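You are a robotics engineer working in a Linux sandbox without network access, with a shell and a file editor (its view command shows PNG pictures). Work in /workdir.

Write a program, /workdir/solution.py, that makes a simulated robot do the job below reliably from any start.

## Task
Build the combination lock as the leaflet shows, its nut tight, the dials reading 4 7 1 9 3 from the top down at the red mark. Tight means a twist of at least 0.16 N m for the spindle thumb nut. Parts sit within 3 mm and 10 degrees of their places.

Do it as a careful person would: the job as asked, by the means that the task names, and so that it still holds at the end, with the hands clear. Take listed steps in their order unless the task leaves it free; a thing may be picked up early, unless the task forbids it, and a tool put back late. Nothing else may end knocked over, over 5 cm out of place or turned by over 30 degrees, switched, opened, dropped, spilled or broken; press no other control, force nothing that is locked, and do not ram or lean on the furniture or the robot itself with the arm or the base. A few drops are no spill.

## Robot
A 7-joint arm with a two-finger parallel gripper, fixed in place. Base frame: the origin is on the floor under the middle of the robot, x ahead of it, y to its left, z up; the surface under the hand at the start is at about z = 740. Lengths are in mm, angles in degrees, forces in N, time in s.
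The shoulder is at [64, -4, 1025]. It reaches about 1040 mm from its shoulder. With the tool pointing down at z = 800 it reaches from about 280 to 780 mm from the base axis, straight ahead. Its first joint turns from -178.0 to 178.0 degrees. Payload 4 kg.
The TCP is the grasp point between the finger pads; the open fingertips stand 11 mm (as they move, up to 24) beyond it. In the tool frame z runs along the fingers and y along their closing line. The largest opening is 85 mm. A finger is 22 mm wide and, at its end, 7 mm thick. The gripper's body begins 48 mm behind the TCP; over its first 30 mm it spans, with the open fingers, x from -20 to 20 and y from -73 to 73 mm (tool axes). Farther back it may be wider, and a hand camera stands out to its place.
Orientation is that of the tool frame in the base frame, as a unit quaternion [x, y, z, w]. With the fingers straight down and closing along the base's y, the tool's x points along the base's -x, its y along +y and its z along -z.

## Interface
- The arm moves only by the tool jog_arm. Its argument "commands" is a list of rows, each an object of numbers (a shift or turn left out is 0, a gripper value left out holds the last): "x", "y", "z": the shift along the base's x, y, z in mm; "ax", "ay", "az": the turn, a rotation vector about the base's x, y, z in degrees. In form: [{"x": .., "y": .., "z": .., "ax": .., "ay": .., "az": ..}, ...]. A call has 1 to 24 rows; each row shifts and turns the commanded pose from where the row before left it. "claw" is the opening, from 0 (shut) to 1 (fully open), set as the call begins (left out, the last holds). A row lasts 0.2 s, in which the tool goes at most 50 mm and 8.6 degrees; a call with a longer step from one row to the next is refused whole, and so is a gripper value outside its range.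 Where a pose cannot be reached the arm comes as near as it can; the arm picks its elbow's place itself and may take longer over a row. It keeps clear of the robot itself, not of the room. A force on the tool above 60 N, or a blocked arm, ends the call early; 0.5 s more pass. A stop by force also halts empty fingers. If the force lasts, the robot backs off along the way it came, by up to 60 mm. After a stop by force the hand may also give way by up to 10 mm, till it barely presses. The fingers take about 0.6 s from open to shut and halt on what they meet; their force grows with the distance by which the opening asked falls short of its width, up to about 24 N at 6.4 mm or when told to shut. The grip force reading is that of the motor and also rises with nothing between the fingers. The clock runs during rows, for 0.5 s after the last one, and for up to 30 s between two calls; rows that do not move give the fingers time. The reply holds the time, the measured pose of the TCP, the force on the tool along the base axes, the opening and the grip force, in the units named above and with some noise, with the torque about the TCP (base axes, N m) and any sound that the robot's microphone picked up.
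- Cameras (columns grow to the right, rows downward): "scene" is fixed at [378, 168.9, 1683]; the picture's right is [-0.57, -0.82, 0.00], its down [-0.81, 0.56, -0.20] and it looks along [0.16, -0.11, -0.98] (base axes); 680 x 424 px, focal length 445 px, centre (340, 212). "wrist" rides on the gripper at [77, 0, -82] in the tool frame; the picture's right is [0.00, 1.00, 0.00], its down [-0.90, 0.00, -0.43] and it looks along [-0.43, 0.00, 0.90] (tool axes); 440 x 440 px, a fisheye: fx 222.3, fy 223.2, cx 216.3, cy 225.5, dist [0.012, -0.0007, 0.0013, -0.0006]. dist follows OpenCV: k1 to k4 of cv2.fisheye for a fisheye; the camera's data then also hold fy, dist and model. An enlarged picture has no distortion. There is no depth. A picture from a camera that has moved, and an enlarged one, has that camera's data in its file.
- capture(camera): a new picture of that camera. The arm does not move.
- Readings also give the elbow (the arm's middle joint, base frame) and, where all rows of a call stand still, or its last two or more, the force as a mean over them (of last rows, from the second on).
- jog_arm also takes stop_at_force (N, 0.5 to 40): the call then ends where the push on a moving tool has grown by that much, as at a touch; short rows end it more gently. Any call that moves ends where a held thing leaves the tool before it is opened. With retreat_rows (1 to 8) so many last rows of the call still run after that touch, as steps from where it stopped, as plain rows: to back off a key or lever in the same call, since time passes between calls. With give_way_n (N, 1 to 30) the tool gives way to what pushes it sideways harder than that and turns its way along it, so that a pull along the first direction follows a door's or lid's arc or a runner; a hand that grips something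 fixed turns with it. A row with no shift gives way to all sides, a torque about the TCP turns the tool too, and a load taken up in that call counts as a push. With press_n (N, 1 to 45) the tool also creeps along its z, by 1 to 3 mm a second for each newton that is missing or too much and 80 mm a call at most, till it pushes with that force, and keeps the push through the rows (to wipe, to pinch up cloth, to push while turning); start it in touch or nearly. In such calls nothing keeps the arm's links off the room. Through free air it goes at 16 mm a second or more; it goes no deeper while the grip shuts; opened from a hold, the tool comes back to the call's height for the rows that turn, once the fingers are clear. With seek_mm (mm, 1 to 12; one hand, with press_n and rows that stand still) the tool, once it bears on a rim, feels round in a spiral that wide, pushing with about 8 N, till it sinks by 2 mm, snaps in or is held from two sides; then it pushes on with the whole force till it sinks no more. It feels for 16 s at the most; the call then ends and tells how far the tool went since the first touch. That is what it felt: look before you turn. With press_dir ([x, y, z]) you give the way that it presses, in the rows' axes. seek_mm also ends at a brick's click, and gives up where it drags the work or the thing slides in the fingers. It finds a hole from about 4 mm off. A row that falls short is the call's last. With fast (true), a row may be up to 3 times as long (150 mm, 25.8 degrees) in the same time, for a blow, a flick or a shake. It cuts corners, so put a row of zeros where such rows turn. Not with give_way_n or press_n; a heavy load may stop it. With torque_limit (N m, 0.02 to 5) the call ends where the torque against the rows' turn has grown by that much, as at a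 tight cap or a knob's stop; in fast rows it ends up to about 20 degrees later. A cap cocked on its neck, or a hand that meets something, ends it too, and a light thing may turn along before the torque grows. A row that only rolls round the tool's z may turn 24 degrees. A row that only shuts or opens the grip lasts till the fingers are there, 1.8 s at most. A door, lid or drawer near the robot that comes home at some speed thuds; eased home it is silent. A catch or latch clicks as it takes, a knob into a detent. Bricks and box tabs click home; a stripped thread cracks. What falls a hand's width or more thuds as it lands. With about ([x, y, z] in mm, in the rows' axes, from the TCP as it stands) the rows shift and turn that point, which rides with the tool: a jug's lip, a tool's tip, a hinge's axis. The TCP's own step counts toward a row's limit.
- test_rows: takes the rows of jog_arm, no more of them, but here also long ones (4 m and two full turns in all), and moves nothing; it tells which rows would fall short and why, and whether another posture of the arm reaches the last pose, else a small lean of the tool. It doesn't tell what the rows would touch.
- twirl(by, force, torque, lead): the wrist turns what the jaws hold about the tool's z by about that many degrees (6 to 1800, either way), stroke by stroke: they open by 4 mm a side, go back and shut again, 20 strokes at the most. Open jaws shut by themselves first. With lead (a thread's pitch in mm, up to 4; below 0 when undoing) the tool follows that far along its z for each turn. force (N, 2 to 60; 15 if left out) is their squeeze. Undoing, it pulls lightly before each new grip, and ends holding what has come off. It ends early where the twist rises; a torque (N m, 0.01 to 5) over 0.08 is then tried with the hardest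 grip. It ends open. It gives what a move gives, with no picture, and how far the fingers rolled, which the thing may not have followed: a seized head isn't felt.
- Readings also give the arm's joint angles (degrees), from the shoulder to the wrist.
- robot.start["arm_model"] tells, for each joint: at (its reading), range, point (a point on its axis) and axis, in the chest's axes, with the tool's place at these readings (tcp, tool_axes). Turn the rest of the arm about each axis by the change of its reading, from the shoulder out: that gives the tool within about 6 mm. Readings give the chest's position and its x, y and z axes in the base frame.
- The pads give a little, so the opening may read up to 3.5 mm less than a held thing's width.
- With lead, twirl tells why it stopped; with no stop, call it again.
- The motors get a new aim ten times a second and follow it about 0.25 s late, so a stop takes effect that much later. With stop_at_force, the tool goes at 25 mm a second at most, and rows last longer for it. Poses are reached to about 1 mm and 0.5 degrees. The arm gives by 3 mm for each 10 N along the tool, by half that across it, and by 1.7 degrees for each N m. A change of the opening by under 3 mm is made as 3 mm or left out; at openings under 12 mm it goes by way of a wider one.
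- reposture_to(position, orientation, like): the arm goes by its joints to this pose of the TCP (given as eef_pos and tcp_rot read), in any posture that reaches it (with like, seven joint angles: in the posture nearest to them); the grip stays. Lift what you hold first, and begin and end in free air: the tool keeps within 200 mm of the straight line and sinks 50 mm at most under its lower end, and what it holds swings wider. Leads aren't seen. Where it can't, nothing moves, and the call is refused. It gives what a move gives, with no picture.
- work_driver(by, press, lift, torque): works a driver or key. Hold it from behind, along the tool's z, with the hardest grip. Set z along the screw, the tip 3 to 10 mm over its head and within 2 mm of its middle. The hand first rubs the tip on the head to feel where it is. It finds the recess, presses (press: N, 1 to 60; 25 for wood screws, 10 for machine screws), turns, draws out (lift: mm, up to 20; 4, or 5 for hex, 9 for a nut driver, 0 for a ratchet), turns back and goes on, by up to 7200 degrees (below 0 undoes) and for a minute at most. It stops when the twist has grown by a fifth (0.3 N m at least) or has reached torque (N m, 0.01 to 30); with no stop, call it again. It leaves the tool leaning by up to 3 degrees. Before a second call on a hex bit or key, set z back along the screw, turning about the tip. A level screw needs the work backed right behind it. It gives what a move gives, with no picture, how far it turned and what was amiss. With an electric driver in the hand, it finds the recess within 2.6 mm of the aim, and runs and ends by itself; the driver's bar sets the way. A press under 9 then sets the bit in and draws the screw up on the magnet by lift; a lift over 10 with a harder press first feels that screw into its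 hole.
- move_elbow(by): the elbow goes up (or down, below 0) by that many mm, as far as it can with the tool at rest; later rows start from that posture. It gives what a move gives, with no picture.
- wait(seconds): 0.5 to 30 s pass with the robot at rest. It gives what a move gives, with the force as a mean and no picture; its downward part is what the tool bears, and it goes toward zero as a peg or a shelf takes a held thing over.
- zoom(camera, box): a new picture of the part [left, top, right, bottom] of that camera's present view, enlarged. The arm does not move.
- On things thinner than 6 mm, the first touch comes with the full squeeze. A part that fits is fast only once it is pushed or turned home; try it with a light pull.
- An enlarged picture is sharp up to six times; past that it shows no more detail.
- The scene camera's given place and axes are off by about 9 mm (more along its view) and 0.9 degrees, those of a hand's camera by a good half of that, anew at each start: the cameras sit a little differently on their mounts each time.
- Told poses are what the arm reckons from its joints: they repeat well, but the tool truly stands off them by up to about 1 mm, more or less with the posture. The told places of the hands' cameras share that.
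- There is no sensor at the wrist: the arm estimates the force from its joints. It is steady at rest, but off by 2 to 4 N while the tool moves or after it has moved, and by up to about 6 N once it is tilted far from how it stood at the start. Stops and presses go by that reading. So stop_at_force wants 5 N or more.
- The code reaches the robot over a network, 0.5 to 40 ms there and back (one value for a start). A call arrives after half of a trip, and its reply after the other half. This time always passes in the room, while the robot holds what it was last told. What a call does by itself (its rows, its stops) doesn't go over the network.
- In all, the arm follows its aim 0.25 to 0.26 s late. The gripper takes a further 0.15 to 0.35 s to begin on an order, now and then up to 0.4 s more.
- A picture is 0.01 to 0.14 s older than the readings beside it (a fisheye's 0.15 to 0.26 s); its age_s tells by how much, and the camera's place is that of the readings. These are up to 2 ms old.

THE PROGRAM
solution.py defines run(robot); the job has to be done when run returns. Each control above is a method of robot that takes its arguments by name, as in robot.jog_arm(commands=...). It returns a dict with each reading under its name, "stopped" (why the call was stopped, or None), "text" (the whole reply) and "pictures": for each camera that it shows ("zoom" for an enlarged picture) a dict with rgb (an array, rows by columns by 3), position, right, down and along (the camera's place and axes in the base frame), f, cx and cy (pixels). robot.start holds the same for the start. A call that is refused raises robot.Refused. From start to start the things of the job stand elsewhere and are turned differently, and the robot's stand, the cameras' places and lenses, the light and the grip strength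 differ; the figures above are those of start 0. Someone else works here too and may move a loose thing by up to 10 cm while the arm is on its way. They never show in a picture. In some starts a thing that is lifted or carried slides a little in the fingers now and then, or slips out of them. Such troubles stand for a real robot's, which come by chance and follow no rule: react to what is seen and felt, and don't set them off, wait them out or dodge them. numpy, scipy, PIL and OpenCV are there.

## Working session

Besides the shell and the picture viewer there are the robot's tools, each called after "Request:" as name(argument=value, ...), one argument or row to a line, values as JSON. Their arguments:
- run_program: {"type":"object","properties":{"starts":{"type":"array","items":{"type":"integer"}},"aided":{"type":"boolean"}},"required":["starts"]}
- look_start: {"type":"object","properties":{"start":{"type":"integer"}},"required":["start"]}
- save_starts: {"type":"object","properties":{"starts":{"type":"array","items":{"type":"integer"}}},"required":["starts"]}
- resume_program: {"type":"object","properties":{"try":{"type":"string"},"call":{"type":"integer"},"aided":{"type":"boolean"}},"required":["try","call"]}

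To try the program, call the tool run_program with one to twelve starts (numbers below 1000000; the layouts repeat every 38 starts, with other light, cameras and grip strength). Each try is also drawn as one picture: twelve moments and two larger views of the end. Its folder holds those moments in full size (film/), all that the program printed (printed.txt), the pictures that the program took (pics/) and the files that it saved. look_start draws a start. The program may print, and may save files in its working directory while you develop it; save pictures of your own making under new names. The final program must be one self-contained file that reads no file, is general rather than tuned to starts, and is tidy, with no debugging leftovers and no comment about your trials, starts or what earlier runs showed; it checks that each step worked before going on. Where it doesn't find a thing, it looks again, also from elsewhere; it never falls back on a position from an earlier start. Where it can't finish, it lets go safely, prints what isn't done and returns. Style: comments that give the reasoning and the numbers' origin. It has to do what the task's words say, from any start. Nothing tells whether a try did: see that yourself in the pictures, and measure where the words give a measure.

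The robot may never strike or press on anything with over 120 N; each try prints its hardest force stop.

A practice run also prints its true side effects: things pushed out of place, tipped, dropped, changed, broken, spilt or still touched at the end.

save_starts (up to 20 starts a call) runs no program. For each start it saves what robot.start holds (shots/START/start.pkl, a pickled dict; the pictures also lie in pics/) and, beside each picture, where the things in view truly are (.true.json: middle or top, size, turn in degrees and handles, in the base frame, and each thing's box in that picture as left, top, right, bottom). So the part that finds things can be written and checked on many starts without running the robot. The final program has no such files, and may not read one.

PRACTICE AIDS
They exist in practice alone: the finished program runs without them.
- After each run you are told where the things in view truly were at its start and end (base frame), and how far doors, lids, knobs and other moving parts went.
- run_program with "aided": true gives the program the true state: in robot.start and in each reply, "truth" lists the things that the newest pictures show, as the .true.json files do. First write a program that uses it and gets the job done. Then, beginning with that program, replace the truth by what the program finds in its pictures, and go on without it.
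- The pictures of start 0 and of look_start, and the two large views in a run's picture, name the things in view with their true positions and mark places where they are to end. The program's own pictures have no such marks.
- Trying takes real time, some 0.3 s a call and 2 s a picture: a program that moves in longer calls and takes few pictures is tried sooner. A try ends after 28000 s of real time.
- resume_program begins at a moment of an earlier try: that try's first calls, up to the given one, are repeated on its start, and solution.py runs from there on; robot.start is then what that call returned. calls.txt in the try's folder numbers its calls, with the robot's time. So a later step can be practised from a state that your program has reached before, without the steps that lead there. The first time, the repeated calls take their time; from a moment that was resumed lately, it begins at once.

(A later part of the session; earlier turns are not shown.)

```bash
cd /workdir; sed -n 1,390p src/d_job.py
```

```text
# ---------------------------------------------------------------------------------- looking round

HIGH = TABLE_Z + 330.0      # the leaflet, the tallest thing, is 265 mm high
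TILE = 200.0                # between pictures from above; each shows about 300 mm
NEAREST_X = 250.0           # nearer than this the arm can't point down, and the camera sees the robot's own stand
# Yaw, lean and the lean's heading for the calibration views. Turning the hand tells the camera's place
# across it, and leaning tells its place along it.
CALIBRATION = ((0, 0, 0), (-90, 0, 0), (-90, 18, 180), (90, 20, -90), (90, 20, 110), (145, 0, 0), (145, 22, 180))


class Scout:
    """Carries the hand about, clear of all things, and finds the spindle and the parts."""

    def __init__(self, arm):
        self.arm, self.room = arm, None

    def travel(self, goal):
        """Goes straight there if that is clear, else over the top of the spindle."""
        arm, room = self.arm, self.room
        arm.compose()
        if arm.contorted():
            self.go_home(heading(arm.tool[:3, 3]))
        points = hand_points(arm.width)
        if arm.holding:     # the collar's loop reaches farthest
            points = np.vstack([points, arc(COLLAR.span, fingertips(arm.width) + 5, 16)[:, :3]])
        margin = min(12, *(room.clearance(apply(end, points)) - 1 for end in (arm.aim, goal)))
        for upright, height in product((False, True), (0, room.floors[1] + 100, room.cruise, room.cruise + 50)):
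            up, over = (arm.drawn_in(shift(z=max(0, height - end[2, 3])) @ end) for end in (arm.aim, goal))
            # Going straight from one lean to another can pass through a straight wrist, which then turns over.
            between = [arm.drawn_in(turned(end, -lean_and_yaw(end)[0])) for end in (up, over) if upright]
            way = arm.route([up, *between, over, goal])
            halfway = [shift(*(b[:3, 3] - a[:3, 3]) / 2) @ a for a, b in zip([arm.aim] + way, way)]
            if arm.strain(way) < 3 and all(room.clearance(apply(p, points)) > margin for p in way + halfway):
                break
        if not arm.follow(way):
            raise Trouble("the arm stopped on its way")
        arm.compose()

    def overhead(self, point, z):
        """A pose at this height with the camera over the point, on the side away from the robot."""
        tool = tool_pose((*point[:2], z), heading(point - self.arm.shoulder))
        return self.arm.drawn_in(tool @ shift(x=-self.arm.mount[0, 3]))

    def go_home(self, toward):
        """Takes up the plain posture, near the robot and high over all things."""
        arm, home = self.arm, spin(toward) @ tool_pose((460, 0, HIGH), 0)
        arm.rise(HIGH)
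        if not arm.repose(home):
            arm.follow(arm.route([home]))
        if arm.contorted():
            arm.untwist()
            if not arm.repose(home):
                raise Trouble("the arm doesn't get to its resting place")

    def find_spindle(self, scene):
        """Looks over the green board that the scene camera shows, and failing that all over the table."""
        seen = find_green(View(scene["rgb"], camera_of(scene), scene["f"], (scene["cx"], scene["cy"])))
        places = [] if seen is None else [seen]
        places += [apply(spin(toward), (600, 0, TABLE_Z)) for toward in (0, 30, -30, 60, -60)]
        self.go_home(heading(places[0]))
        for place in places:
            for _ in range(3):
                self.arm.move(self.overhead(place, HIGH))
                view = self.arm.look(place, 230)
                score, guess = find_block(view, place)
                if score > 0.35 and self.calibrate(guess):      # a third of the block's edges is worth a closer look
                    return
                self.arm.rise(HIGH)
                place = find_green(view)
                if place is None:
                    break
        raise GiveUp("the spindle wasn't found")

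    def calibrate(self, guess):
        """Finds the spindle's pose and the camera's true place on the hand from views all round."""
        arm, tools, views = self.arm, [], []
        self.room = Room(guess)
        outward = heading(guess[:3, 3] - arm.shoulder)
        for yaw, lean, toward in CALIBRATION:
            tool = tool_pose(guess[:3, 3] - 40 * UP, outward + yaw, leaning(lean, outward + toward))
            tool = arm.drawn_in(tool @ shift(z=-95))
            if arm.reaches(tool) and self.room.clearance(apply(tool, hand_points(arm.width))) > 12:
                self.travel(tool)
                tools.append(arm.tool)
                views.append(arm.look(guess[:3, 3] - 45 * UP, 55))
        if len(views) < 4:
            return False
        matches = [inv(view.camera) @ view.redrawn(guess[:3, 3] - 60 * UP, 75, 0.5).best_shift(
            spindle_outline(eye_in(view, guess)), guess, 14)[1] for view in views]

        def placed(x, i):
            return inv(tools[i] @ arm.mount @ pose(x[:3], x[3:6])) @ guess @ pose(x[6:9], (0, 0, x[9]))

        # The camera is told to within 5 mm and 0.6 degrees.
        x = fit_edges(views, spindle_outline, placed, (5, 5, 5, 0.6, 0.6, 0.6, 10, 10, 5, 3),
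                      (2, 2, 1.5, 1, 0.7, 0.5, 0.4, 0.4), matches)
        mount, spindle = arm.mount @ pose(x[:3], x[3:6]), guess @ pose(x[6:9], (0, 0, x[9]))
        for view, tool in zip(views, tools):
            view.camera = tool @ mount
        if np.median([view.agreement(spindle_outline(eye_in(view, spindle)), spindle) for view in views]) < 0.45:
            return False
        # The block looks the same after half a turn; the red mark on the spindle's foot tells the key's side.
        red = sum(redness(view, spindle, (FOOT_R, FOOT_R), (SEAT_Z - 3, SEAT_Z)) for view in views)
        arm.mount, self.room.spindle = mount, spindle @ spin(0 if red[0] > red[180] else 180)
        return True

    def find_leaflet(self):
        """Measures how much bare wood lies between the board and the leaflet's foot."""
        room = self.room
        edge = apply(room.board, (BOARD_HALF[0], 0, 0))
        self.travel(self.overhead(apply(room.board, (BOARD_HALF[0] - 70, 0, 0)), room.cruise))
        x, y = np.meshgrid(BOARD_HALF[0] + np.arange(4.0, 80.0), np.arange(-60.0, 61.0, 4))
        points = apply(room.board, np.dstack([x, y, np.full(x.shape, UNDER_Z - BOARD_Z)]))
        wood = wooden(self.arm.look(edge, 100).colours(points)).mean(axis=0) > 0.3     # glare bleaches some
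        room.leaflet = BOARD_HALF[0] + 2 + np.cumprod(wood).sum()

    def tiles(self, focus, offset):
        """Places to look at from above that cover the table in front of the leaflet, nearest the focus first."""
        room = self.room
        start = apply(inv(room.board), focus) + offset
        last = np.array([room.leaflet - 70, TABLE_HALF - 160])     # with the camera here, the hand still has room
        grid = [start[:2] + TILE * np.array(step) for step in product(range(-6, 7), repeat=2)]
        grid = [(min(x, last[0]), np.clip(y, -last[1], last[1]), 0) for x, y in grid
                if x < last[0] + 150 and abs(y) < last[1] + 150]
        places = [place for place in apply(room.board, grid)
                  if 300 < norm((place - self.arm.shoulder)[:2]) < 900 and place[0] > NEAREST_X]
        return sorted(places, key=lambda place: norm(place - focus))

    def survey(self, focus, needed):
        """Looks over the table, from the focus outward, till as many parts of each kind are known as needed."""
        room = self.room

        def missing():
            return [kind for kind in KINDS if sum(part.kind is kind for part in room.parts) < needed.count(kind)]

        def unexplained(point):
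            underneath = np.array([[*point[:2], room.floors[0]]])
            return (all(norm(point - other) > 15 for other in exhausted)
                    and (again or all(part.distance(underneath) > 3 for part in room.parts)))

        def examine(spots):
            for _, point in sorted(spots, key=itemgetter(0), reverse=True):
                while missing() and unexplained(point):     # what is found first may be a neighbour
                    if not self.identify(point, missing()):
                        exhausted.append(point)

        # The second round sees each place from another side, and also looks right beside the known parts.
        for again in (False, True):
            exhausted, doubtful = [], []
            for place in self.tiles(focus, again * TILE / 2):
                if not missing():
                    return
                self.arm.open(WIDE)
                self.travel(self.overhead(place, room.cruise))
                view = self.arm.look(place, 145)
                spots = [(score, point) for score, point in spot_things(view, place + 5 * UP) if point[0] > NEAREST_X
                         and apply(inv(room.board), point)[0] < room.leaflet - 5 and not room.hidden(point, view.eye)]
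                # Parts mostly score over a third; glare, lettering and the block's corners mostly less.
                examine([spot for spot in spots if spot[0] > 0.33])
                doubtful += [spot for spot in spots if spot[0] <= 0.33]
            examine(sorted(doubtful, key=itemgetter(0))[-20:])

    def viewpoints(self, point):
        """Poses for a close look at a point from some 32 degrees off the vertical, the handiest first."""
        arm, room = self.arm, self.room
        outward, points, options = heading(point - arm.shoulder), hand_points(arm.width), []
        for yaw, lean, far in product(range(-150, 151, 30), (0, 15, 30), (62, 110)):
            tool = tool_pose(point, outward + yaw, leaning(lean, outward + 180)) @ shift(x=8, z=-far)
            eye = (tool @ arm.mount)[:3, 3]
            slant = angle_between(UP, eye - point)
            if (18 < slant < 55 and arm.reaches(tool) and not room.hidden(point, eye)
                    and room.clearance(apply(tool, points)) > 10):
                options.append((abs(slant - 32) + lean / 3 + far / 3 + norm(turn_between(arm.aim, tool)) / 10, tool))
        return [tool for _, tool in sorted(options, key=itemgetter(0))]

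    def identify(self, point, missing):
        """Looks for a new part at a point: once if it lies flat, else from three sides. True if there is one."""
        room, views = self.room, []
        floors = room.floors if room.off_axis(point) < 85 else room.floors[:2]      # near the spindle, also the block
        lying = {kind: [pose((*point[:2], z + kind.height / 2)) for z in floors] for kind in KINDS}
        known = [middle for part in room.parts for middle, _ in part.posts if norm(middle - point) < 70]
        for tool in self.viewpoints(point):
            eye = (tool @ self.arm.mount)[:3, 3]
            if len(views) < 3 and all(angle_between(eye - point, view.eye - point) > 30 for view in views):
                self.travel(tool)
                views.append(self.arm.look(point, 46))
                best = max((measure_part(views[-1:], kind, lying[kind], 26, taken=known) for kind in KINDS),
                           key=attrgetter("fit"))
                if best.fit > CLEAR_FIT and best.read and room.lies_flat(best.kind, best.frame):
                    break
        else:
            if not views:
                return False
            best = max((measure_part(views, kind, all_tilts(point), 26, (4, 4, 4, 8, 8), known) for kind in missing),
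                       key=attrgetter("fit"))
        part = Part(best.kind, room.laid(best.kind, best.frame, views[-1].eye))
        if best.fit < GOOD_FIT or any(norm(part.middle - middle) < DIAL.height for middle in known):
            return False
        room.parts.append(part)
        return True

    def inspection_poses(self):
        """Poses for a slanted look at the spindle from different sides, the nearest to the hand's first."""
        arm, room = self.arm, self.room
        yaw, points, chosen = lean_and_yaw(arm.tool)[1], hand_points(arm.width), []
        for offset in sorted(range(-165, 181, 15), key=abs):
            tool = tool_pose(room.spindle[:3, 3] - 40 * UP, yaw + offset, leaning(22, yaw + offset)) @ shift(z=-100)
            if (all(abs(offset - other) > 40 for other in chosen) and arm.reaches(tool, 8)
                    and room.clearance(apply(tool, points)) > 10):
                chosen.append(offset)
                yield tool


# ---------------------------------------------------------------------------------- taking hold

TIP_GAP = 2.2       # the fingertips stay this far above a part's underside: twice the arm's error
SIDE_GAP = 6.0      # between each open finger and the part
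HOVER = 20.0        # a held part is measured with its underside this high over the spindle's tip
FIRM, LOOSE = 10, 50    # the most awkwardness of a hold for the spindle, and of one for just moving a part


def held(kind, side, pitch):
    """A hold: the part's frame in the tool's, with the camera toward the part's heading `side`.

    With `pitch` the hand leans about its closing line. The more it does, the nearer the part sits to the
    pads' lowest corner, so that they keep off the floor.
    """
    sine, cosine, sign = np.sin(np.radians(pitch)), np.cos(np.radians(pitch)), np.copysign(1, pitch)
    corner = np.array([sign * PAD, 0, fingertips(2 * kind.radius)])
    up, inward = np.array([-sine, 0, -cosine]), np.array([-sign * cosine, 0, abs(sine)])
    middle = corner + up * (kind.height / 2 - TIP_GAP) + inward * max(PAD - abs(pitch) / 3, 1.5)
    hold = pose(middle, (0, pitch, 0)) @ FLIP @ spin(-side)
    if girth(kind, hold) > 2 * kind.radius:     # by body and loop: the pads go midway between the two contacts
        return shift(y=-np.sign(hold[1, 0]) * (kind.radius - SHACKLE_R) / 2) @ hold @ shift(x=-SHACKLE_X / 2)
    return hold


def girth(kind, hold):
    """How wide a part so held is between the pads."""
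    across = abs(hold[1, 0])
    return kind.radius + SHACKLE_R - SHACKLE_X * across if kind is COLLAR and across > 0.5 else 2 * kind.radius


def opening(kind, hold):
    """How far to open round a part; a core's lugs want a little more."""
    return girth(kind, hold) + 2 * SIDE_GAP + (2 if kind is CORE else 0)


def awkwardness(kind, side, pitch):
    """How badly the pads meet a part with the camera toward this side of it; 0 is best."""
    off_keyway = 90 - abs(90 - side % 180)
    if kind is DIAL:        # ten-sided to the touch, with its corners under the digits
        return 2 * abs(18 - (side + 18) % 36)
    if kind is CORE:        # within 38 degrees of the keyway the pads meet the lugs
        return (90 - off_keyway) / 6 if off_keyway > 38 else 40
    if kind is COLLAR and off_keyway >= 20:
        # One pad meets the loop, from 40 degrees on squarely; off the corner of a pitched pad the loop would slide.
        return 50 - off_keyway / 3 if off_keyway > 40 and abs(pitch) <= 30 else np.inf
    if kind is COLLAR:
        return off_keyway / 6
    return 0


def approach(tool):
    """The way to a hold: along the fingers, and straight down for the last bit, past the board's edge."""
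    above = shift(z=12) @ tool
    return [above @ shift(z=-30), above @ shift(z=-15), above, shift(z=6) @ tool, tool]


Step = namedtuple("Step", "kind seat turn name")    # seat: the height of the underside on the spindle


def leaflet_steps():
    for level, digit in enumerate(reversed(CODE)):
        yield Step(CORE, SEAT_Z + level * LEVEL, 0, f"core {level + 1}")
        yield Step(DIAL, SEAT_Z + level * LEVEL, -36 * digit, f"dial {level + 1} (at {digit})")
    yield Step(COLLAR, SEAT_Z + len(CODE) * LEVEL, 0, "end collar")
    yield Step(NUT, THREAD_START_Z, 0, "thumb nut")


class Planner:
    """Chooses holds that the arm reaches and that keep the hand clear."""

    def __init__(self, arm, room):
        self.arm, self.room = arm, room

    def place(self, step, height=None):
        """The step's part on the spindle's axis, in its seat or with its underside at this height."""
        underside = step.seat if height is None else height
        return self.room.spindle @ shift(z=underside + step.kind.height / 2) @ spin(step.turn)

    def room_for(self, tool, kind, hold, part=None):
        """The hand's least clearance on its way to and from a hold; below 0 if it isn't reached."""
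        way = approach(tool)
        if not all(self.arm.reaches(p) for p in way[::2]):
            return -1
        points = hand_points(opening(kind, hold))
        points = np.vstack([apply(p, points) for p in way[::2]] + [apply(tool, hand_points(girth(kind, hold)))])
        return self.room.clearance(points, ignore=part)

    def shortfall(self, step, hold):
        """How far above its seat the part has to be let go, for the palm to miss the tip and the fingers the stack."""
        tool = inv(self.room.spindle) @ self.place(step) @ inv(hold)
        palm, fingers = apply(tool, (0, 0, -PALM))[2], apply(tool, tips(girth(step.kind, hold)))[:, 2].min()
        return max(0, 1.5 - palm, 0 if step.kind is NUT else step.seat + 0.5 - fingers)

    def fits_spindle(self, step, hold, spare=-4):
        """Whether a part so held can be measured over the spindle and slid down it, a dial well onto its core."""
        shortfall = self.shortfall(step, hold)
        tools = [self.place(step, height) @ inv(hold) for height in (HOVER, step.seat + shortfall)]
        return (tilt_of(tools[0] @ FLIP) < (3 if step.kind is NUT else 25)      # twirling goes round the tool's z
                and shortfall < 7 and all(self.arm.reaches(tool, spare) for tool in tools)
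                and self.room.clearance(apply(tools[1], hand_points(opening(step.kind, hold))), spindle=False) > 5)

    def holds(self, kind, pitches, worst):
        """(cost, hold) for all ways to hold this kind of part, the cheapest first."""
        costs = [(awkwardness(kind, side, pitch) + abs(pitch) / 2, side, pitch)
                 for side, pitch in product(range(0, 360, 9), pitches) if awkwardness(kind, side, pitch) <= worst]
        return [(cost, held(kind, side, pitch)) for cost, side, pitch in sorted(costs)]

    def best(self, part, holds, suits):
        """The cheapest hold with room for it, counting tight room and an uneasy wrist as costs."""
        best, lowest = None, np.inf
        for cost, hold in holds:
            if cost >= lowest:
                break
            tool = part.frame @ inv(hold)
            gap = self.room_for(tool, part.kind, hold, part)
            if gap > 0.7:
                cost += self.arm.unease(tool) + 15 * max(0, 2 - gap)
                if cost < lowest and suits(hold):
                    best, lowest = hold, cost
        return best

    def straight_hold(self, part, step):
        """A hold in which a part goes from where it lies to the spindle, or None."""
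        if not self.room.lies_flat(part.kind, part.frame):
            return None
        # Pitched more toward the camera, a held part's wall would be out of its sight.
        holds = self.holds(part.kind, (0, 10, -10, 20), FIRM)
        return self.best(part, holds, lambda hold: self.fits_spindle(step, hold, 2))

    def spindle_hold(self, part, step):
        """A hold for a part that sits on the spindle, with the last joint as free to turn as can be."""
        lifted, options = shift(z=self.place(step, HOVER)[2, 3] - part.middle[2]) @ part.frame, []
        for cost, hold in self.holds(part.kind, (0, 10), FIRM):
            above, there = lifted @ inv(hold), part.frame @ inv(hold)
            if self.arm.reaches(above) and self.arm.reaches(there) and self.fits_spindle(step, hold):
                options.append((cost + abs(self.arm.joints(above)[6]) / 10, hold))
        if not options:
            raise GiveUp(f"the {part.kind.name} can't be taken hold of on the spindle")
        return min(options, key=itemgetter(0))[1]

    def moving_hold(self, part):
        """A hold in which a part can be laid on a free spot, right side up or on its way there, or None."""
        def search(pitches, side_up, most_tilt):
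            def suits(hold):
                tool = self.resting_pose(part.kind, hold, part.middle, part)
                return tool is not None and tilt_of(tool @ hold) < most_tilt

            holds = [(cost, hold @ side_up) for cost, hold in self.holds(part.kind, pitches, LOOSE)]
            return self.best(part, holds, suits)

        pitches = (10, -10, 20, -20, 30, -30, 38, -38, 45, -45)
        hold = search((0, *pitches), np.eye(4), 60) if tilt_of(part.frame) < 100 else None
        if hold is None and tilt_of(part.frame) > 60:
            # The hand leans 60 degrees one way and 44 the other, enough to stand an upturned part on its rim.
            hold = search((38, 43, -45, -52, -60), FLIP, 100)
        if hold is None and tilt_of(part.frame) > 60:   # no room to lean here: it is moved as it is
            hold = search(pitches, FLIP, 181)
        return hold

    def stroke(self, part, start, push):
        """The shut fingers' first and last pose for a push from a point, or None. Their flat sides push best."""
        points, underside = hand_points(0), part.middle[2] - half_height(part.kind, part.frame)
        outward = heading(start - self.room.spindle[:3, 3])
        sides = (heading(self.arm.shoulder - start), outward, outward + 60, outward - 60)
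        leans = [np.zeros(3)] + [leaning(lean, toward) for lean, toward in product((15, 30, 45), sides)]
        for corner, lean, yaw in product((0, 45), leans, (0, 90, -90, 180)):
            first = tool_pose(start, heading(push) + yaw + corner, lean) @ shift(z=-fingertips(0))
            first[2, 3] += max(0, underside + TIP_GAP - apply(first, tips(0))[:, 2].min())
            way = [shift(*step) @ first for step in (30 * UP, *np.linspace(0 * push, push, 6))]
            if all(self.arm.reaches(tool) and self.room.clearance(apply(tool, points), part) > 1 for tool in way):
                return first, way[-1]
        return None

    def toppling(self, part):
        """A stroke that tips a part off its rim, best onto a free place and right side up; or None."""
```

```bash
cd /workdir; sed -n 391,760p src/d_job.py
```

```text
        kind = part.kind
        if abs(tilt_of(part.frame) - 90) > 6:
            return None
        for gap, side in product((0, -np.inf), (1, -1)):
            push = -side * unit(part.frame[:3, 2] * (1, 1, 0))
            landing = part.middle + push * (kind.radius + kind.height / 2)
            if self.room.clearance(landing + arc(kind.radius, 4 - kind.radius, 12)[:, :3], part) > gap:
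                # The fingertips start 5 mm from the face, 6 mm under the top, and go on till it is past its balance.
                start = part.middle - push * (kind.height / 2 + 5 + PAD) + (kind.radius - 6) * UP
                stroke = self.stroke(part, start, push * (kind.height + 14))
                if stroke:
                    return stroke
        return None

    def shoving(self, part):
        """A stroke that slides a hemmed-in part toward a free spot, as nearly as things allow; or None."""
        room, kind, spots = self.room, part.kind, self.free_spots(part.kind, part)
        rim = apply(part.frame, arc(kind.radius, 0, 16)[:, :3])
        gap = min(room.clearance(rim, part), 0) - 1     # it may slide along what it touches, but not into it
        ways = sorted(arc(1, 0, 24, -7.5, 352.5)[:, :3] @ room.spindle[:3, :3].T,      # some along the block's sides
                      key=lambda way: min((norm(part.middle + 35 * way - spot) for spot in spots), default=0))
        for far, way, aside in product((35, 15), ways, (0, 5, -5, 9, -9)):
            if all(room.clearance(rim + share * far * way, part) > gap for share in (0.3, 0.6, 1)):
                back = max((part.middle - middle) @ way + radius for middle, radius in part.posts) + PAD + SIDE_GAP
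                start = part.middle - back * way + aside * np.cross(UP, way) - half_height(kind, part.frame) * UP
                stroke = self.stroke(part, start, (SIDE_GAP + far) * way)
                if stroke:
                    return stroke
        return None

    def free_spots(self, kind, part):
        """Spots of the board in easy reach, with room for the hand beside the block and a finger beside other parts."""
        room = self.room
        others = [other for other in room.parts if other is not part]
        return [spot for spot in apply(room.board, list(product(range(-100, 81, 45), range(-270, 271, 45), [0])))
                if room.off_axis(spot) > 125 and 430 < norm((spot - self.arm.shoulder)[:2]) < 660
                and all(norm(spot - other.middle) > other.kind.span + kind.span + 25 for other in others)]

    def resting_pose(self, kind, hold, near, part=None):
        """The tool's pose that lays a held part on a free spot, or None."""
        spots = sorted(self.free_spots(kind, part), key=lambda spot: norm(spot - near))
        # Let go leaning by up to 64 degrees, every part falls flat. Failing that, it goes on its rim or upside down.
        for tilt, spot in product((0, 15, 35, 55, 90, 180), spots[:8]):
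            options = []
            for turn in range(0, 360, 30):
                tool = spin(turn) @ inv(hold)       # it is tilted about the closing line, to bring the hand up
                frame = turned(spin(turn), tilt * tool[:3, 1] * np.copysign(1, swing(-tool[:3, 2], UP) @ tool[:3, 1]))
                frame[:3, 3] = spot + half_height(kind, frame) * UP
                tool = frame @ inv(hold)
                if kind is COLLAR and frame[2, 0] > 0.3:    # it would land on its loop
                    break
                # Where the part has slid up, the fingertips would touch down first.
                tool[2, 3] += max(0, spot[2] + 1.5 - apply(tool, tips(girth(kind, hold)))[:, 2].min())
                if tilt_of(tool @ FLIP) < 62 and self.room_for(tool, kind, hold, part) > 0.7:
                    # An upturned part is laid so that the hand can take it leaning across the arm, which it does best.
                    lengthwise = abs(frame[:3, 0] @ unit(spot - self.arm.shoulder)) * (tilt == 180)
                    options.append((self.arm.unease(tool) + 20 * lengthwise, turn, tool))
            if options:
                return min(options)[2]
        return None


# ---------------------------------------------------------------------------------- the job

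TWISTS = (0.25, 0.21, 0.18)     # N m, all above the 0.16 asked for; the lower ones in case the pads slip first


class Job:
    """Goes through the leaflet's steps, and mends what goes wrong on the way."""

    def __init__(self, robot):
        self.robot, self.arm = robot, Arm(robot)
        self.scout = Scout(self.arm)
        self.room = self.planner = None
        self.steps = list(leaflet_steps())      # those still to do
        self.hold = None            # the held part's frame in the tool's
        self.goes_left = 0          # how often this hold may still be tried at the spindle
        self.lost_near = None       # where to begin looking for parts that are unaccounted for
        self.on_spindle = False     # whether the step's part may be on the spindle
        self.felt_seat = False      # whether it was felt to reach its seat
        self.rounds = 0             # how often the nut has been taken hold of since it was put on

    def build(self):
        self.persist("finding the spindle", self.get_bearings)
        while self.steps:
            step = self.steps[0]
            self.persist(step.name, lambda: self.advance(step))
            self.room.stack = min(step.seat, THREAD_END_Z) + step.kind.height - SEAT_Z
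            self.steps.pop(0)

    def persist(self, name, action):
        """Repeats an action till it reports success, backing off after each trouble."""
        troubled = False
        for _ in range(24):
            try:
                if troubled:
                    self.back_off()
                troubled = False
                if action():
                    return
            except (Trouble, self.robot.Refused) as trouble:
                print(f"{name}: {trouble}")
                troubled = True
                if isinstance(trouble, Slipped):
                    self.forget(self.arm.tool[:3, 3], 140)      # in falling it may have knocked others about
                    self.on_spindle = self.room.off_axis(self.lost_near) < 60
        raise GiveUp(f"{name}: too many tries")

    def back_off(self):
        """Leaves the spindle, or whatever is under the hand, straight upward."""
        arm = self.arm
        if arm.width <= THINNEST:       # the fingers may have closed on the spindle
            arm.open(THINNEST + 2 * SIDE_GAP)
        if not arm.rise(self.room.cruise if self.room else HIGH) or arm.contorted():
            self.scout.go_home(heading(arm.tool[:3, 3]))

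    def get_bearings(self):
        self.scout.find_spindle(self.robot.start["pictures"]["scene"])
        self.scout.find_leaflet()
        self.room = self.scout.room
        self.planner = Planner(self.arm, self.room)
        self.lost_near = apply(self.room.board, (TILE / 2, TILE / 2, 0))
        return True

    def advance(self, step):
        """One go at getting the step's part into its place. True once it is seen to be there."""
        if not self.arm.holding:
            part = self.inspect(step) if self.on_spindle else None
            if part and step.kind is NUT:
                return self.tighten(step, part)
            if part and self.in_place(step, part.frame):
                self.on_spindle = False
                return True
            self.on_spindle = part is not None
            if not (self.take_off(step, part) if part else self.fetch(step)):
                return False
        if self.goes_left and self.planner.fits_spindle(step, self.hold):
            self.goes_left -= 1
            self.put_on(step)
        else:
            self.set_down(step.kind)
        return False

    def in_place(self, step, frame):
        """Within the task's 3 mm and 10 degrees, with some to spare for the measurement."""
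        place = self.planner.place(step)
        return abs(frame[2, 3] - place[2, 3]) < 2.4 and (step.kind is not DIAL or norm(turn_between(place, frame)) < 8)

    def inspect(self, step):
        """The step's part as it sits on the spindle, at whatever height, or None if it isn't on it."""
        kind, felt_seat, self.felt_seat = step.kind, self.felt_seat, False
        lowest = THREAD_END_Z if kind is NUT else step.seat
        guesses = [self.planner.place(step, height) for height in np.arange(lowest, lowest + 13 if felt_seat else 2, 3)]
        middle, span = (guesses[0][:3, 3] + guesses[-1][:3, 3]) / 2, guesses[-1][2, 3] - guesses[0][2, 3]
        self.arm.open(WIDE)
        for tool in islice(self.scout.inspection_poses(), 3):
            self.scout.travel(tool)
            seen = measure_part([self.arm.look(middle, 24 + span / 2.5)], kind, guesses, 2.5, (0.5, 0.5, 3, 3, 3))
            if seen.fit > FAIR_FIT and seen.frame[2, 3] > guesses[0][2, 3] - 3 and (seen.read or kind is not DIAL):
                return Part(kind, seen.frame)
        return Part(kind, guesses[0]) if felt_seat else None

    def take_off(self, step, part):
        """Lifts a part that sits wrongly off the spindle again."""
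        self.goes_left = 2
        return self.pick(part, self.planner.spindle_hold(part, step))

    def fetch(self, step):
        """Takes the handiest part of the step's kind off the table. False if none is held yet."""
        room, planner = self.room, self.planner
        self.scout.survey(self.lost_near, [later.kind for later in self.steps])
        parts = sorted((part for part in room.parts if part.kind is step.kind),
                       key=lambda part: (part.failures, room.off_axis(part.middle)))
        for straight, part in product((True, False), parts):
            stroke = None if straight else planner.toppling(part)
            if stroke:
                return self.push(part, *stroke)
            hold = planner.straight_hold(part, step) if straight else planner.moving_hold(part)
            if hold is not None:
                self.goes_left = 2 if straight else 0
                return self.pick(part, hold)
        neighbours = [other for other in room.parts if any(0 < norm(other.middle - part.middle) < 60 for part in parts)]
        for part in parts + neighbours:     # none can be taken as it lies, so room is made
            stroke = planner.shoving(part)
            if stroke:
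                return self.push(part, *stroke)
        raise GiveUp(f"no {step.kind.name} " + ("can be reached" if parts else "was found"))

    def push(self, part, first, last):
        """Topples or shoves a part with the fingertips, and has it looked for anew. False, as nothing is held."""
        arm = self.arm
        arm.open(0)
        self.scout.travel(shift(z=30) @ first)
        self.forget(part.middle, 60)        # it may take its neighbours along
        if arm.move(first, step=4, stop_at_force=10):
            arm.move(last, step=2, stop_at_force=10)
        arm.rise(self.room.cruise)
        return False

    def pick(self, part, hold):
        """Takes a part after a last look. False if it has moved, so that another hold is needed."""
        arm, room, kind = self.arm, self.room, part.kind
        arm.open(opening(kind, hold))
        if self.on_spindle:
            tool = part.frame @ inv(hold)
            way = [shift(z=room.spindle[2, 3] + HOVER + kind.height / 2 - part.middle[2]) @ tool, tool]
            self.scout.travel(way[0])
        else:
            self.scout.travel(approach(part.frame @ inv(hold))[0])
            view = arm.look(part.middle, kind.radius + 10)
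            seen = measure_part([view], kind, [part.frame], 8, (2, 2, 2, 2, 2))
            if seen.fit < FAIR_FIT:
                self.forget(part.middle, 1)
                raise Trouble(f"the {kind.name} isn't where it was")
            before, part.frame = part.frame, room.laid(kind, seen.frame, view.eye)
            if differ(before, part.frame, 3, 8):
                return False
            way = approach(part.frame @ inv(hold))[1:]
        arm.settle(way[0])
        part.failures += 1
        if not arm.follow([p for a, b in zip(way, way[1:]) for p in arm.path(a, b, step=4)], stop_at_force=10):
            self.forget(part.middle, 140)       # whatever was shoved here came from up to 100 mm away
            raise Trouble(f"the fingers met something on their way to the {kind.name}")
        arm.shut()
        # The pads give by up to 3.5 mm, and a core's lugs add 4 mm.
        if not -4 < arm.width - girth(kind, hold) < 5:
            arm.open(opening(kind, hold))
            raise Trouble(f"the fingers didn't close on the {kind.name}")
        self.hold, self.on_spindle = hold, False
        if part in room.parts:
            room.parts.remove(part)
        if not arm.follow([p for a, b in zip(way[::-1], way[-2::-1]) for p in arm.path(a, b, step=8)]):
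            raise Trouble(f"the {kind.name} didn't come up freely")
        return True

    def forget(self, point, within):
        """Has the parts round a point looked for anew."""
        self.room.parts = [part for part in self.room.parts if norm((part.middle - point)[:2]) > within]
        self.lost_near = point

    def set_down(self, kind):
        """Lays the held part on a free spot and looks how it lies."""
        arm = self.arm
        tool = self.planner.resting_pose(kind, self.hold, arm.tool[:3, 3])
        if tool is None:
            raise GiveUp("there is no free spot on the board")
        way = approach(tool)
        self.scout.travel(way[0])
        arm.follow(way[1:3])
        arm.move(shift(z=-1) @ tool, step=2, stop_at_force=7)
        arm.open(opening(kind, self.hold))
        arm.follow(way[-2::-1])
        arm.open(WIDE)
        self.lost_near = (tool @ self.hold)[:3, 3]
        self.scout.identify(self.lost_near, [kind])

    def put_on(self, step):
        """Measures how the part sits in the fingers, slides it down the spindle and lets go."""
        arm, kind, planner = self.arm, step.kind, self.planner
        self.scout.travel(planner.place(step, HOVER) @ inv(self.hold))
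        # Between the pads a part can only slide and pitch.
        guesses = [arm.tool @ turned(self.hold, (0, pitch, 0)) for pitch in (0, -12, 12)]
        seen = measure_part([arm.look(guesses[0][:3, 3], kind.radius + 9)], kind, guesses, 7)
        if seen.fit < FAIR_FIT:
            raise Trouble(f"the {kind.name} can't be made out in the fingers")
        # One picture tells a tilt no better than to 2 degrees, so a smaller one is taken as none.
        tilt = swing(seen.frame[:3, 2], guesses[0][:3, 2])
        self.hold = inv(arm.tool) @ (turned(seen.frame, tilt) if norm(tilt) < 2.5 else seen.frame)
        if not planner.fits_spindle(step, self.hold):
            raise Trouble(f"the {kind.name} has turned in the fingers")

        def tool_at(height):
            return planner.place(step, height) @ inv(self.hold)

        def height():
            return apply(inv(self.room.spindle) @ arm.tool, self.hold[:3, 3])[2] - kind.height / 2

        lowest = step.seat + planner.shortfall(step, self.hold)
        arm.settle(tool_at(4))
        arm.move(tool_at(lowest - (2 if kind is NUT else 0.3)), step=2.5, stop_at_force=10)
        if height() > lowest + (1.2 if kind is NUT else 2.5):
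            arm.seek()
        if height() > lowest + (1.2 if kind is NUT else 2.5):
            raise Trouble(f"the {kind.name} doesn't go down to its seat")
        self.on_spindle = self.felt_seat = True
        if kind is NUT:     # a first turn catches the thread
            self.rounds = 0
            self.twirl(360, TWISTS[0])
        else:
            arm.open(opening(kind, self.hold))
        arm.rise(self.room.cruise)

    def twirl(self, angle, twist):
        """Turns the nut, and tells whether the twist was reached."""
        self.arm.holding = False
        reply = self.arm.note(self.robot.twirl(by=angle, lead=np.copysign(PITCH, angle), torque=twist), lost_aim=True)
        return "twist" in (reply["stopped"] or "")

    def tighten(self, step, nut):
        """Runs the nut down from where it is seen to sit. True once it is down and has twice borne the twist."""
        arm = self.arm
        to_go = apply(inv(self.room.spindle), nut.middle)[2] - NUT.height / 2 - THREAD_END_Z
        hold = self.planner.spindle_hold(Part(NUT, self.planner.place(step)), step)
        tool = self.planner.place(step, THREAD_END_Z + max(to_go, 0) + 1) @ inv(hold)
        arm.open(opening(NUT, hold))
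        self.scout.travel(shift(z=HOVER + 5) @ tool)
        arm.settle(shift(z=NUT.height) @ tool)
        if not arm.move(tool, step=3, stop_at_force=10):
            raise Trouble("the fingers met the nut from above")
        arm.shut()
        if not arm.holding:
            self.on_spindle, self.lost_near = False, nut.middle
            raise Trouble("the nut has left the spindle")
        tight, self.rounds = False, self.rounds + 1
        # The whole thread takes three rounds, and a fourth tightens. A nut that isn't tight after six
        # is cocked or hasn't caught the thread, so it comes off to be laid down and looked at.
        if self.rounds > 6:
            self.twirl(-900, 2 * TWISTS[0])
            arm.holding = THINNEST < arm.width < 2 * NUT.radius + 3     # the fingers end open unless it came off
            self.hold, self.goes_left = hold, 0
        elif to_go > 1.5:       # three times what a picture may be off
            self.twirl(min(900, 360 * to_go / PITCH), TWISTS[0])
        else:                   # 450 degrees make up for those 1.5 mm
            tight = any(self.twirl(angle, twist) and self.twirl(90, twist)
                        for angle, twist in zip((450, 90, 90), TWISTS))
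        self.on_spindle = self.felt_seat = not arm.holding
        arm.rise(self.room.cruise)
        return tight

    def check(self):
        """Reads the finished lock; returns the names of the dials that don't show their digit at the mark."""
        self.arm.open(WIDE)
        wrong = [step for step in leaflet_steps() if step.kind is DIAL]
        for tool in islice(self.scout.inspection_poses(), 5):      # a dial may hide part of the one under it
            if wrong:
                self.scout.travel(tool)
                view = self.arm.look(apply(self.room.spindle, (0, 0, SEAT_Z + 2.5 * LEVEL)), 36)
                wrong = [step for step in wrong if norm(turn_between(
                    self.planner.place(step), read_dial(view, self.planner.place(step))[0])) > 10]
        return [step.name for step in wrong]

    def leave(self):
        """Puts down what is held, on a free spot or else right under the hand, and takes the hand away."""
        arm, mishaps = self.arm, (Trouble, GiveUp, self.robot.Refused)
        with suppress(*mishaps):
            self.back_off()
            if arm.holding:
                self.set_down(self.steps[0].kind)
        with suppress(*mishaps):
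            if arm.holding:
                arm.move(shift(z=self.room.floors[0] - arm.aim[2, 3]) @ arm.aim, step=4, stop_at_force=7)
                arm.open(arm.width + 2 * SIDE_GAP)
        with suppress(*mishaps):
            self.back_off()
            arm.open(WIDE)
            if self.room:
                self.scout.travel(self.scout.overhead(0.75 * self.room.spindle[:3, 3], HIGH))


def run(robot):
    job = Job(robot)
    try:
        job.build()
        wrong = job.check()
        print("Not at the red mark: " + ", ".join(wrong) if wrong else "The lock is built and its nut is tight.")
    except Exception as reason:     # whatever ends the job, the hand still has to let go and get clear
        print(f"Stopped, {reason}. Not done: " + (", ".join(step.name for step in job.steps) or "the last check"))
    job.leave()
```

```bash
cd /workdir; cat mk.sh devrun.py off.py dm.py ed.py e20.py; cat src/dev.py; ls runs | tail -30
```

```text
cat src/a_head.py src/b_vision.py src/c_arm.py src/d_job.py src/dev.py $1 > solution.py
# ---- instrumentation
import traceback
DATA=[]; STACK=[]; OUT=[]
def rel(A,B):
    R=inv(A)@B; return np.r_[R[:3,3],swing(UP,R[:3,2])[:2],heading(R[:3,0])]
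def dlog(*a): OUT.append(' '.join(str(x) for x in a))
def traced(cls,name,show=None):
    f=getattr(cls,name)
    def g(self,*a,**k):
        STACK.append(name); t0=time.process_time()
        try:
            r=f(self,*a,**k)
            if show: dlog('  '*len(STACK)+name,show(self,r,*a),f'[{time.process_time()-t0:.1f}s]')
            return r
        except Exception as e:
            if show: dlog('  '*len(STACK)+name,'RAISED',repr(e),'| stopped:',JOB[0].arm.reading['stopped'],'w',JOB[0].arm.width,'at',JOB[0].arm.tool[:3,3],'t',JOB[0].arm.reading['clock'],JOB[0].arm.reading['joint angles'])
            raise
        finally: STACK.pop()
    setattr(cls,name,g)
JOB=[]
def fr(F): return f'{F[:3,3].round(1)} tilt {tilt_of(F):.1f} yaw {heading(F[:3,0]):.1f}'
def hd(H): return 'None' if H is None else f'{H[:3,3].round(1)} pitch {np.degrees(np.arctan2(-H[0,2],-H[2,2])):.1f} roll {np.degrees(np.arcsin(H[1,2])):.1f} side {heading(H[0,:2]):.0f}'
_look=Arm.look
def look(self,P,half):
    v=_look(self,P,half); v.index=len(DATA)
    DATA.append(dict(tag=STACK[-1] if STACK else '',jpg=cv2.imencode('.png',v.rgb)[1],tool=self.tool,mount=self.mount,f=v.focal,c=v.centre,P=P,half=half,t=self.reading['clock'],calls=[],width=self.width)); return v
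Arm.look=look
_mp=measure_part
def measure_part(views,kind,guesses,*a,**k):
    r=_mp(views,kind,guesses,*a,**k)
    DATA[views[-1].index]['calls'].append(dict(views=[v.index for v in views],kind=kind.name,guesses=guesses if len(guesses)<40 else guesses[0][:3,3],args=a,frame=r.frame,fit=r.fit,read=r.read))
    if STACK[-1]!='identify' or r.fit>.45: dlog('  '*len(STACK)+f'  see#{[v.index for v in views]}',kind.name,fr(r.frame),f'fit {r.fit:.2f}',r.read,'' if STACK[-1]=='identify' else rel(guesses[0],r.frame).round(1))
    return r
_init=Job.__init__
def init(self,robot): JOB.append(self); _init(self,robot)
Job.__init__=init
_follow=Arm.follow
def follow(self,poses,**k):
    r=_follow(self,poses,**k)
    if not r: dlog('  '*len(STACK)+'  short',self.tool[:3,3].round(1),'to',poses[-1][:3,3].round(1),self.reading['contact_force'],(self.reading['stopped'] or '')[:70],self.reading['joint angles'])
    return r
Arm.follow=follow
traced(Scout,'calibrate',lambda s,r,g:f'{r} {fr(s.room.spindle)}')
traced(Scout,'find_spindle'); traced(Scout,'find_leaflet',lambda s,r:s.room.leaflet)
traced(Scout,'survey',lambda s,r,*a:f'{len(s.room.parts)} parts')
traced(Scout,'identify',lambda s,r,p,m:f'{p.round()} -> {len(s.room.parts)}')
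traced(Scout,'go_home',lambda s,r,t:s.arm.reading['joint angles'])
traced(Arm,'seek',lambda s,r:f'{s.tool[:3,3]} {s.reading["stopped"]}')
traced(Job,'push',lambda s,r,p,a,b:f'{p.kind.name} {fr(p.frame)} by {(b-a)[:3,3].round()} lean {tilt_of(a@FLIP):.0f}')
_pick=Job.pick
def pick(self,part,hold):
    dlog('choose',self.steps[0].name,fr(part.frame),'hold',hd(hold),'goes',self.goes_left); return _pick(self,part,hold)
Job.pick=pick
traced(Job,'pick',lambda s,r,p,h:f'{r} w {s.arm.width} t {s.arm.reading["clock"]} q {s.arm.reading["joint angles"]}')
traced(Job,'put_on',lambda s,r,st:f'{hd(s.hold)}')
traced(Job,'set_down',lambda s,r,k:'')
traced(Job,'inspect',lambda s,r,st:r and rel(s.planner.place(st),r.frame).round(1))
traced(Job,'twirl',lambda s,r,a,t:f'{a:.0f} {t} {r} rolled {s.arm.reading.get("fingers rolled")} {s.arm.reading["stopped"]} {s.arm.tool[:3,3]}')
traced(Job,'tighten',lambda s,r,*a:r); traced(Job,'check',lambda s,r:r); traced(Job,'back_off',lambda s,r:s.arm.reading['clock'])
_run=run
def run(robot):
    try: _run(robot)
    except Exception: print(traceback.format_exc())
    finally:
        room=JOB[0].scout.room
        DATA.append(dict(tag='end',spindle=room and room.spindle,leaflet=room and room.leaflet))
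        pickle.dump(DATA,open('data.pkl','wb')); open('log.txt','w').write('\n'.join(OUT)+'\n')
import pickle,json,time,glob,os
exec(open('src/a_head.py').read()+open('src/b_vision.py').read()+open('src/c_arm.py').read())
from mont import mont
np.set_printoptions(suppress=True,precision=2,linewidth=170)
class FR:
    def __init__(s,n): s.start=pickle.load(open(f'shots/{n}/start.pkl','rb'))
def truth(n):
    th={}
    for c in ('scene','wrist'):
        for t in json.load(open(f'shots/{n}/pics/000_{c}.true.json'))['things']: th[(t['name'],tuple(t['centre']))]=t
    return list(th.values())
exec(open('src/d_job.py').read())
exec(open('devh.py').read())
def mkview(d): return View(d['rgb'],d['tool']@d['mount'],d['f'],d['c'])
def load(r):
    return pickle.load(open(r+'/data.pkl','rb'))
def vw(d): return View(cv2.imdecode(d['jpg'],1),d['tool']@d['mount'],d['f'],d['c'])
KIND={k.name:k for k in KINDS}
RUNS=lambda pat='01[5-9]*|0[2-9]*': sorted(r for p in pat.split('|') for r in glob.glob('runs/'+p) if os.path.exists(r+'/log.txt'))
import sys,pickle,cv2,numpy as np
from mont import mont
# dm.py run idx,idx|tag cols size
D=pickle.load(open(sys.argv[1]+'/data.pkl','rb')); sel=sys.argv[2].split(',')
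idx=[int(s) for s in sel] if sel[0].lstrip('-').isdigit() else [i for i,d in enumerate(D) if d['tag'] in sel]
cols=int(sys.argv[3]); S=int(sys.argv[4]); ims=[]
for i in idx:
    im=cv2.imdecode(D[i]['jpg'],1)[...,::-1]; im=cv2.resize(im,(S,S),interpolation=cv2.INTER_AREA if S<im.shape[0] else cv2.INTER_CUBIC)
    if len(sys.argv)>5: im=(255*(im/255.)**float(sys.argv[5])).astype(np.uint8)
    im=np.ascontiguousarray(im); cv2.putText(im,f'{i} {D[i]["tag"]}',(3,14),0,0.45,(0,255,255),1); ims.append(im)
while len(ims)%cols: ims.append(np.zeros_like(ims[0]))
cv2.imwrite('/tmp/a.png',np.vstack([np.hstack(ims[k:k+cols]) for k in range(0,len(ims),cols)]))
class F:
    def __init__(s,p): s.p=p; s.s=open(p).read()
    def rep(s,a,b,n=1):
        assert s.s.count(a)==n,(a,s.s.count(a))
        s.s=s.s.replace(a,b); open(s.p,'w').write(s.s)
A,B,C,D=(F(f'/workdir/src/{n}.py') for n in ('a_head','b_vision','c_arm','d_job'))
# each part is let go once over an awkward place
_put=Job.put_on; DROPPED=set(); RNG=[]
def put_on(job,step):
    arm,room=job.arm,job.room
    if not RNG: RNG.append(np.random.default_rng(int(abs(job.robot.start['pictures']['scene']['position'][0])*1000)))
    rng=RNG[0]
    if step.name in DROPPED: return _put(job,step)
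    DROPPED.add(step.name); u=rng.random(); a=rng.uniform(0,2*np.pi); d=np.array([np.cos(a),np.sin(a),0])
    near=[p for p in room.parts if norm((p.middle-arm.shoulder)[:2])<760]
    if u<.55 or (u<.8 and not near): P=room.spindle[:3,3]+d*rng.uniform(25,80); what='block'
    elif u<.8: P=near[rng.integers(len(near))].middle+d*rng.uniform(8,30); what='part'
    else: P=apply(room.board,(-150+rng.uniform(-15,10),rng.uniform(-150,150),0)); what='edge'
    tool=job.planner.place(step,HOVER)@inv(job.hold); tool=shift(*(P-room.spindle[:3,3])[:2])@tool
    job.scout.travel(arm.drawn_in(tool))
    dlog('DROP',step.name,what,((arm.tool@job.hold)[:3,3]-room.spindle[:3,3]).round(),'t',arm.reading['clock'])
    arm.open(opening(step.kind,job.hold)); arm.open(0)
    raise Slipped('let go')
Job.put_on=put_on
import builtins
def print(*a,**k):
    if 'let go' not in str(a[0]): builtins.print(*a,**k)


# ================= development only
import pickle, time
np.set_printoptions(suppress=True, precision=2, linewidth=170)
LOG = []
def log(*a): print(*a, flush=True)
023_start11
023_start13
023_start2
023_start6
023_start7
023_start9
024_start39
024_start41
024_start42
024_start43
024_start48
024_start56
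024_start58
024_start59
024_start60
024_start61
024_start7
024_start9
025_start38
025_start40
025_start42
025_start44
025_start45
025_start46
025_start47
025_start49
025_start50
025_start51
025_start52
025_start54
```

```bash
cd /workdir; cat brief.sh lastdrop.sh; ./lastdrop.sh runs/025_start38 60; echo ------; ./lastdrop.sh runs/025_start42 60
```

```text
#!/bin/sh
# condensed log
for r in "$@"; do echo "=== $r"; python - "$r" <<'PY'
import sys,re
L=open(sys.argv[1]+'/log.txt').read().split('\n')
last=None
for i,l in enumerate(L):
    s=l.strip()
    if s.startswith('see#'):
        m=re.search(r'fit (\d\.\d+) (True|False)( \[.*\])?',s)
        fit=float(m[1]) if m else 0
        if m and m[3]:
            v=[float(x) for x in m[3].strip(' []').split()]
            if fit<0.6 or m[2]=='False' or max(map(abs,v[:3]))>2 or max(map(abs,v[3:]))>3: print(l[:170])
        elif ',' in s.split(']')[0]: print(l[:170])
        continue
    if s.startswith(('identify','put_on [','pick True','go_home','back_off')) and 'RAISED' not in s: continue
    if s.startswith('choose') and 'goes 2' in s: print(re.sub(r' tilt 0.0 yaw \S+| roll \S+| goes 2.*|hold \[.*?\]','',l)); continue
    if s.startswith('inspect ['):
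        v=[float(x) for x in s.split('[')[1].split(']')[0].split()]
        if max(map(abs,v[:3]))<1.7 and max(map(abs,v[3:]))<3: continue
    if s.startswith('seek') and 'sank and bears' in s: print('    seek ok'); continue
    print(l[:230])
PY
done
#!/bin/sh
# the log from the last drop on, without the fruitless looks
python - "$@" <<'PY'
import sys,re
L=open(sys.argv[1]+'/log.txt').read().split('\n'); n=int(sys.argv[2]) if len(sys.argv)>2 else 30
back=int(sys.argv[3]) if len(sys.argv)>3 else 1
i=[k for k,l in enumerate(L) if l.startswith('DROP')][-back]; out=[]; skipped=0
for l in L[i:]:
    s=l.strip()
    if s.startswith('identify'): skipped+=1; continue
    m=re.search(r'fit (\d\.\d+)',s)
    if s.startswith('see#') and m and float(m[1])<0.55 and not s.endswith(']'): continue
    if s.startswith('survey'): l+=f' after {skipped} looks'; skipped=0
    out.append(re.sub(r' q \[.*?\]| \[\d+\.\ds\]|hold \[.*?\] ','',l)[:170])
print('\n'.join(out[:n]))
PY
DROP dial 4 (at 7) edge [-146. -105.   25.] t 6901.1
  back_off 6908.1
      see#[1192] dial [398.3  12.  746.4] tilt 0.8 yaw -164.7 fit 0.86 True 
      see#[1195] dial [415.2 278.  746.1] tilt 179.4 yaw 36.6 fit 0.90 True 
      see#[1195] collar [415.1 278.  743.6] tilt 0.6 yaw -0.0 fit 0.59 False 
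      see#[1195] nut [414.4 277.8 743.3] tilt 1.5 yaw 0.0 fit 0.57 True 
      see#[1220, 1221] core [610.9  53.  765. ] tilt 89.7 yaw -0.1 fit 0.56 False 
      see#[1234] core [644.7 166.  747. ] tilt 62.9 yaw -1.3 fit 0.66 False 
  survey 5 parts after 11 looks
choose dial 4 (at 7) [397.7  12.1 745.4] tilt 0.0 yaw -164.7 pitch 20.0 roll -0.0 side 180 goes 2
    see#[1235] dial [398.1  12.2 745.1] tilt 0.4 yaw -164.5 fit 0.89 True [-0.4 -0.1 -0.3  0.2 -0.3  0.2]
  pick True w 32.5 t 7154.9
    see#[1236] dial [612.2 118.6 896.3] tilt 1.0 yaw -72.6 fit 0.76 True [ 1.5  0.2 -0.8 -0.  -0.6  0.2]
  put_on [ 4.9  0.2 23.6] pitch 20.0 roll -0.0 side 180
    see#[1237] dial [611.7 120.3 832.1] tilt 0.8 yaw -72.3 fit 0.66 True [-0.5  0.5 -0.3  0.4 -0.7  0.3]
  inspect [-0.5  0.5 -0.3  0.4 -0.7  0.3]
  survey 4 parts after 0 looks
  back_off 7188.3
  back_off 7188.3

------
DROP dial 4 (at 7) block [ 14. -56.  26.] t 3573.6
  back_off 3580.5
    see#[580] dial [659.  219.8 833.1] tilt 1.1 yaw -71.9 fit 0.20 False [-0.  -1.   1.6  1.   0.4  0. ]
    see#[581] dial [660.2 220.5 830.7] tilt 1.1 yaw -71.9 fit 0.15 False [-0.3  0.3 -0.9 -0.1 -1.1  0. ]
    see#[582] dial [659.3 219.  832.4] tilt 4.1 yaw -71.9 fit 0.21 False [ 0.8 -1.   0.9  2.8  3.1  0.1]
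  inspect None
      see#[584] dial [747.1 146.9 757.2] tilt 0.4 yaw 97.9 fit 0.84 True 
  survey 5 parts after 1 looks
choose dial 4 (at 7) [746.1 146.6 755.6] tilt 0.0 yaw 97.9 pitch -0.0 roll -0.0 side -108 goes 2
    see#[585] dial [746.9 147.1 756.4] tilt 0.6 yaw 98.2 fit 0.89 True [ 0.3 -0.9  0.8  0.6 -0.1  0.3]
  pick True w 32.3 t 3624.3
    see#[586] dial [661.5 220.2 896.4] tilt 1.0 yaw -72.2 fit 0.84 True [ 0.2  0.2 -0.5  0.9 -0.5 -0.2]
    short [660.5 220.2 860.7] to [659.7 220.2 852.5] [-3.7, -1.2, 0.3]  [15.7, 55.0, -10.9, 53.8, 9.4, 71.9, 155.0]
    seek [657.8 219.8 851.8] stopped in row 3: it sank and bears again, or is held from two sides; the commanded pose is now the measured one
  put_on [-0.3 -0.1 21.2] pitch 0.0 roll -0.0 side -108
    see#[587] dial [658.8 220.1 831.9] tilt 0.7 yaw -72.9 fit 0.70 True [-0.4 -1.1  0.3  0.6 -0.3 -1. ]
  inspect [-0.4 -1.1  0.3  0.6 -0.3 -1. ]
  survey 4 parts after 0 looks
  push core [494.6 206.1 750.6] tilt 89.7 yaw 88.9 by [  0. -41.   0.] lean 30
      see#[589] nut [476.7 152.5 748.3] tilt 0.2 yaw 0.0 fit 0.83 True 
      see#[590] collar [468.  214.6 747.3] tilt 0.4 yaw -82.7 fit 0.83 True 
      short [403.6 511.3 976.2] to [387.8 577.6 817.8] [-3.1, 1.2, 1.8]  [79.7, 72.3, 111.1, 51.8, -88.6, 117.0, -175.1]
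  survey RAISED Trouble('the arm stopped on its way') | stopped: None w 84.8 at [403.6 511.3 976.2] t 4371.6 [79.7, 72.3, 111.1, 51.8, -88.6, 117.0, -175.1] after 35 look
      short [403.1 509.5 989. ] to [ 403.6  511.3 1070. ] [-2.6, 0.4, 1.5]  [79.3, 70.9, 110.9, 50.5, -87.9, 117.7, -175.6]
    go_home [58.8, 15.9, 1.4, 83.2, -0.6, 80.9, -5.6]
  back_off 4381.7
      see#[786] collar [642.4 434.6 754.1] tilt 3.8 yaw 0.1 fit 0.59 False 
  survey 3 parts after 37 looks
  back_off 5210.3
  back_off 5210.3
```

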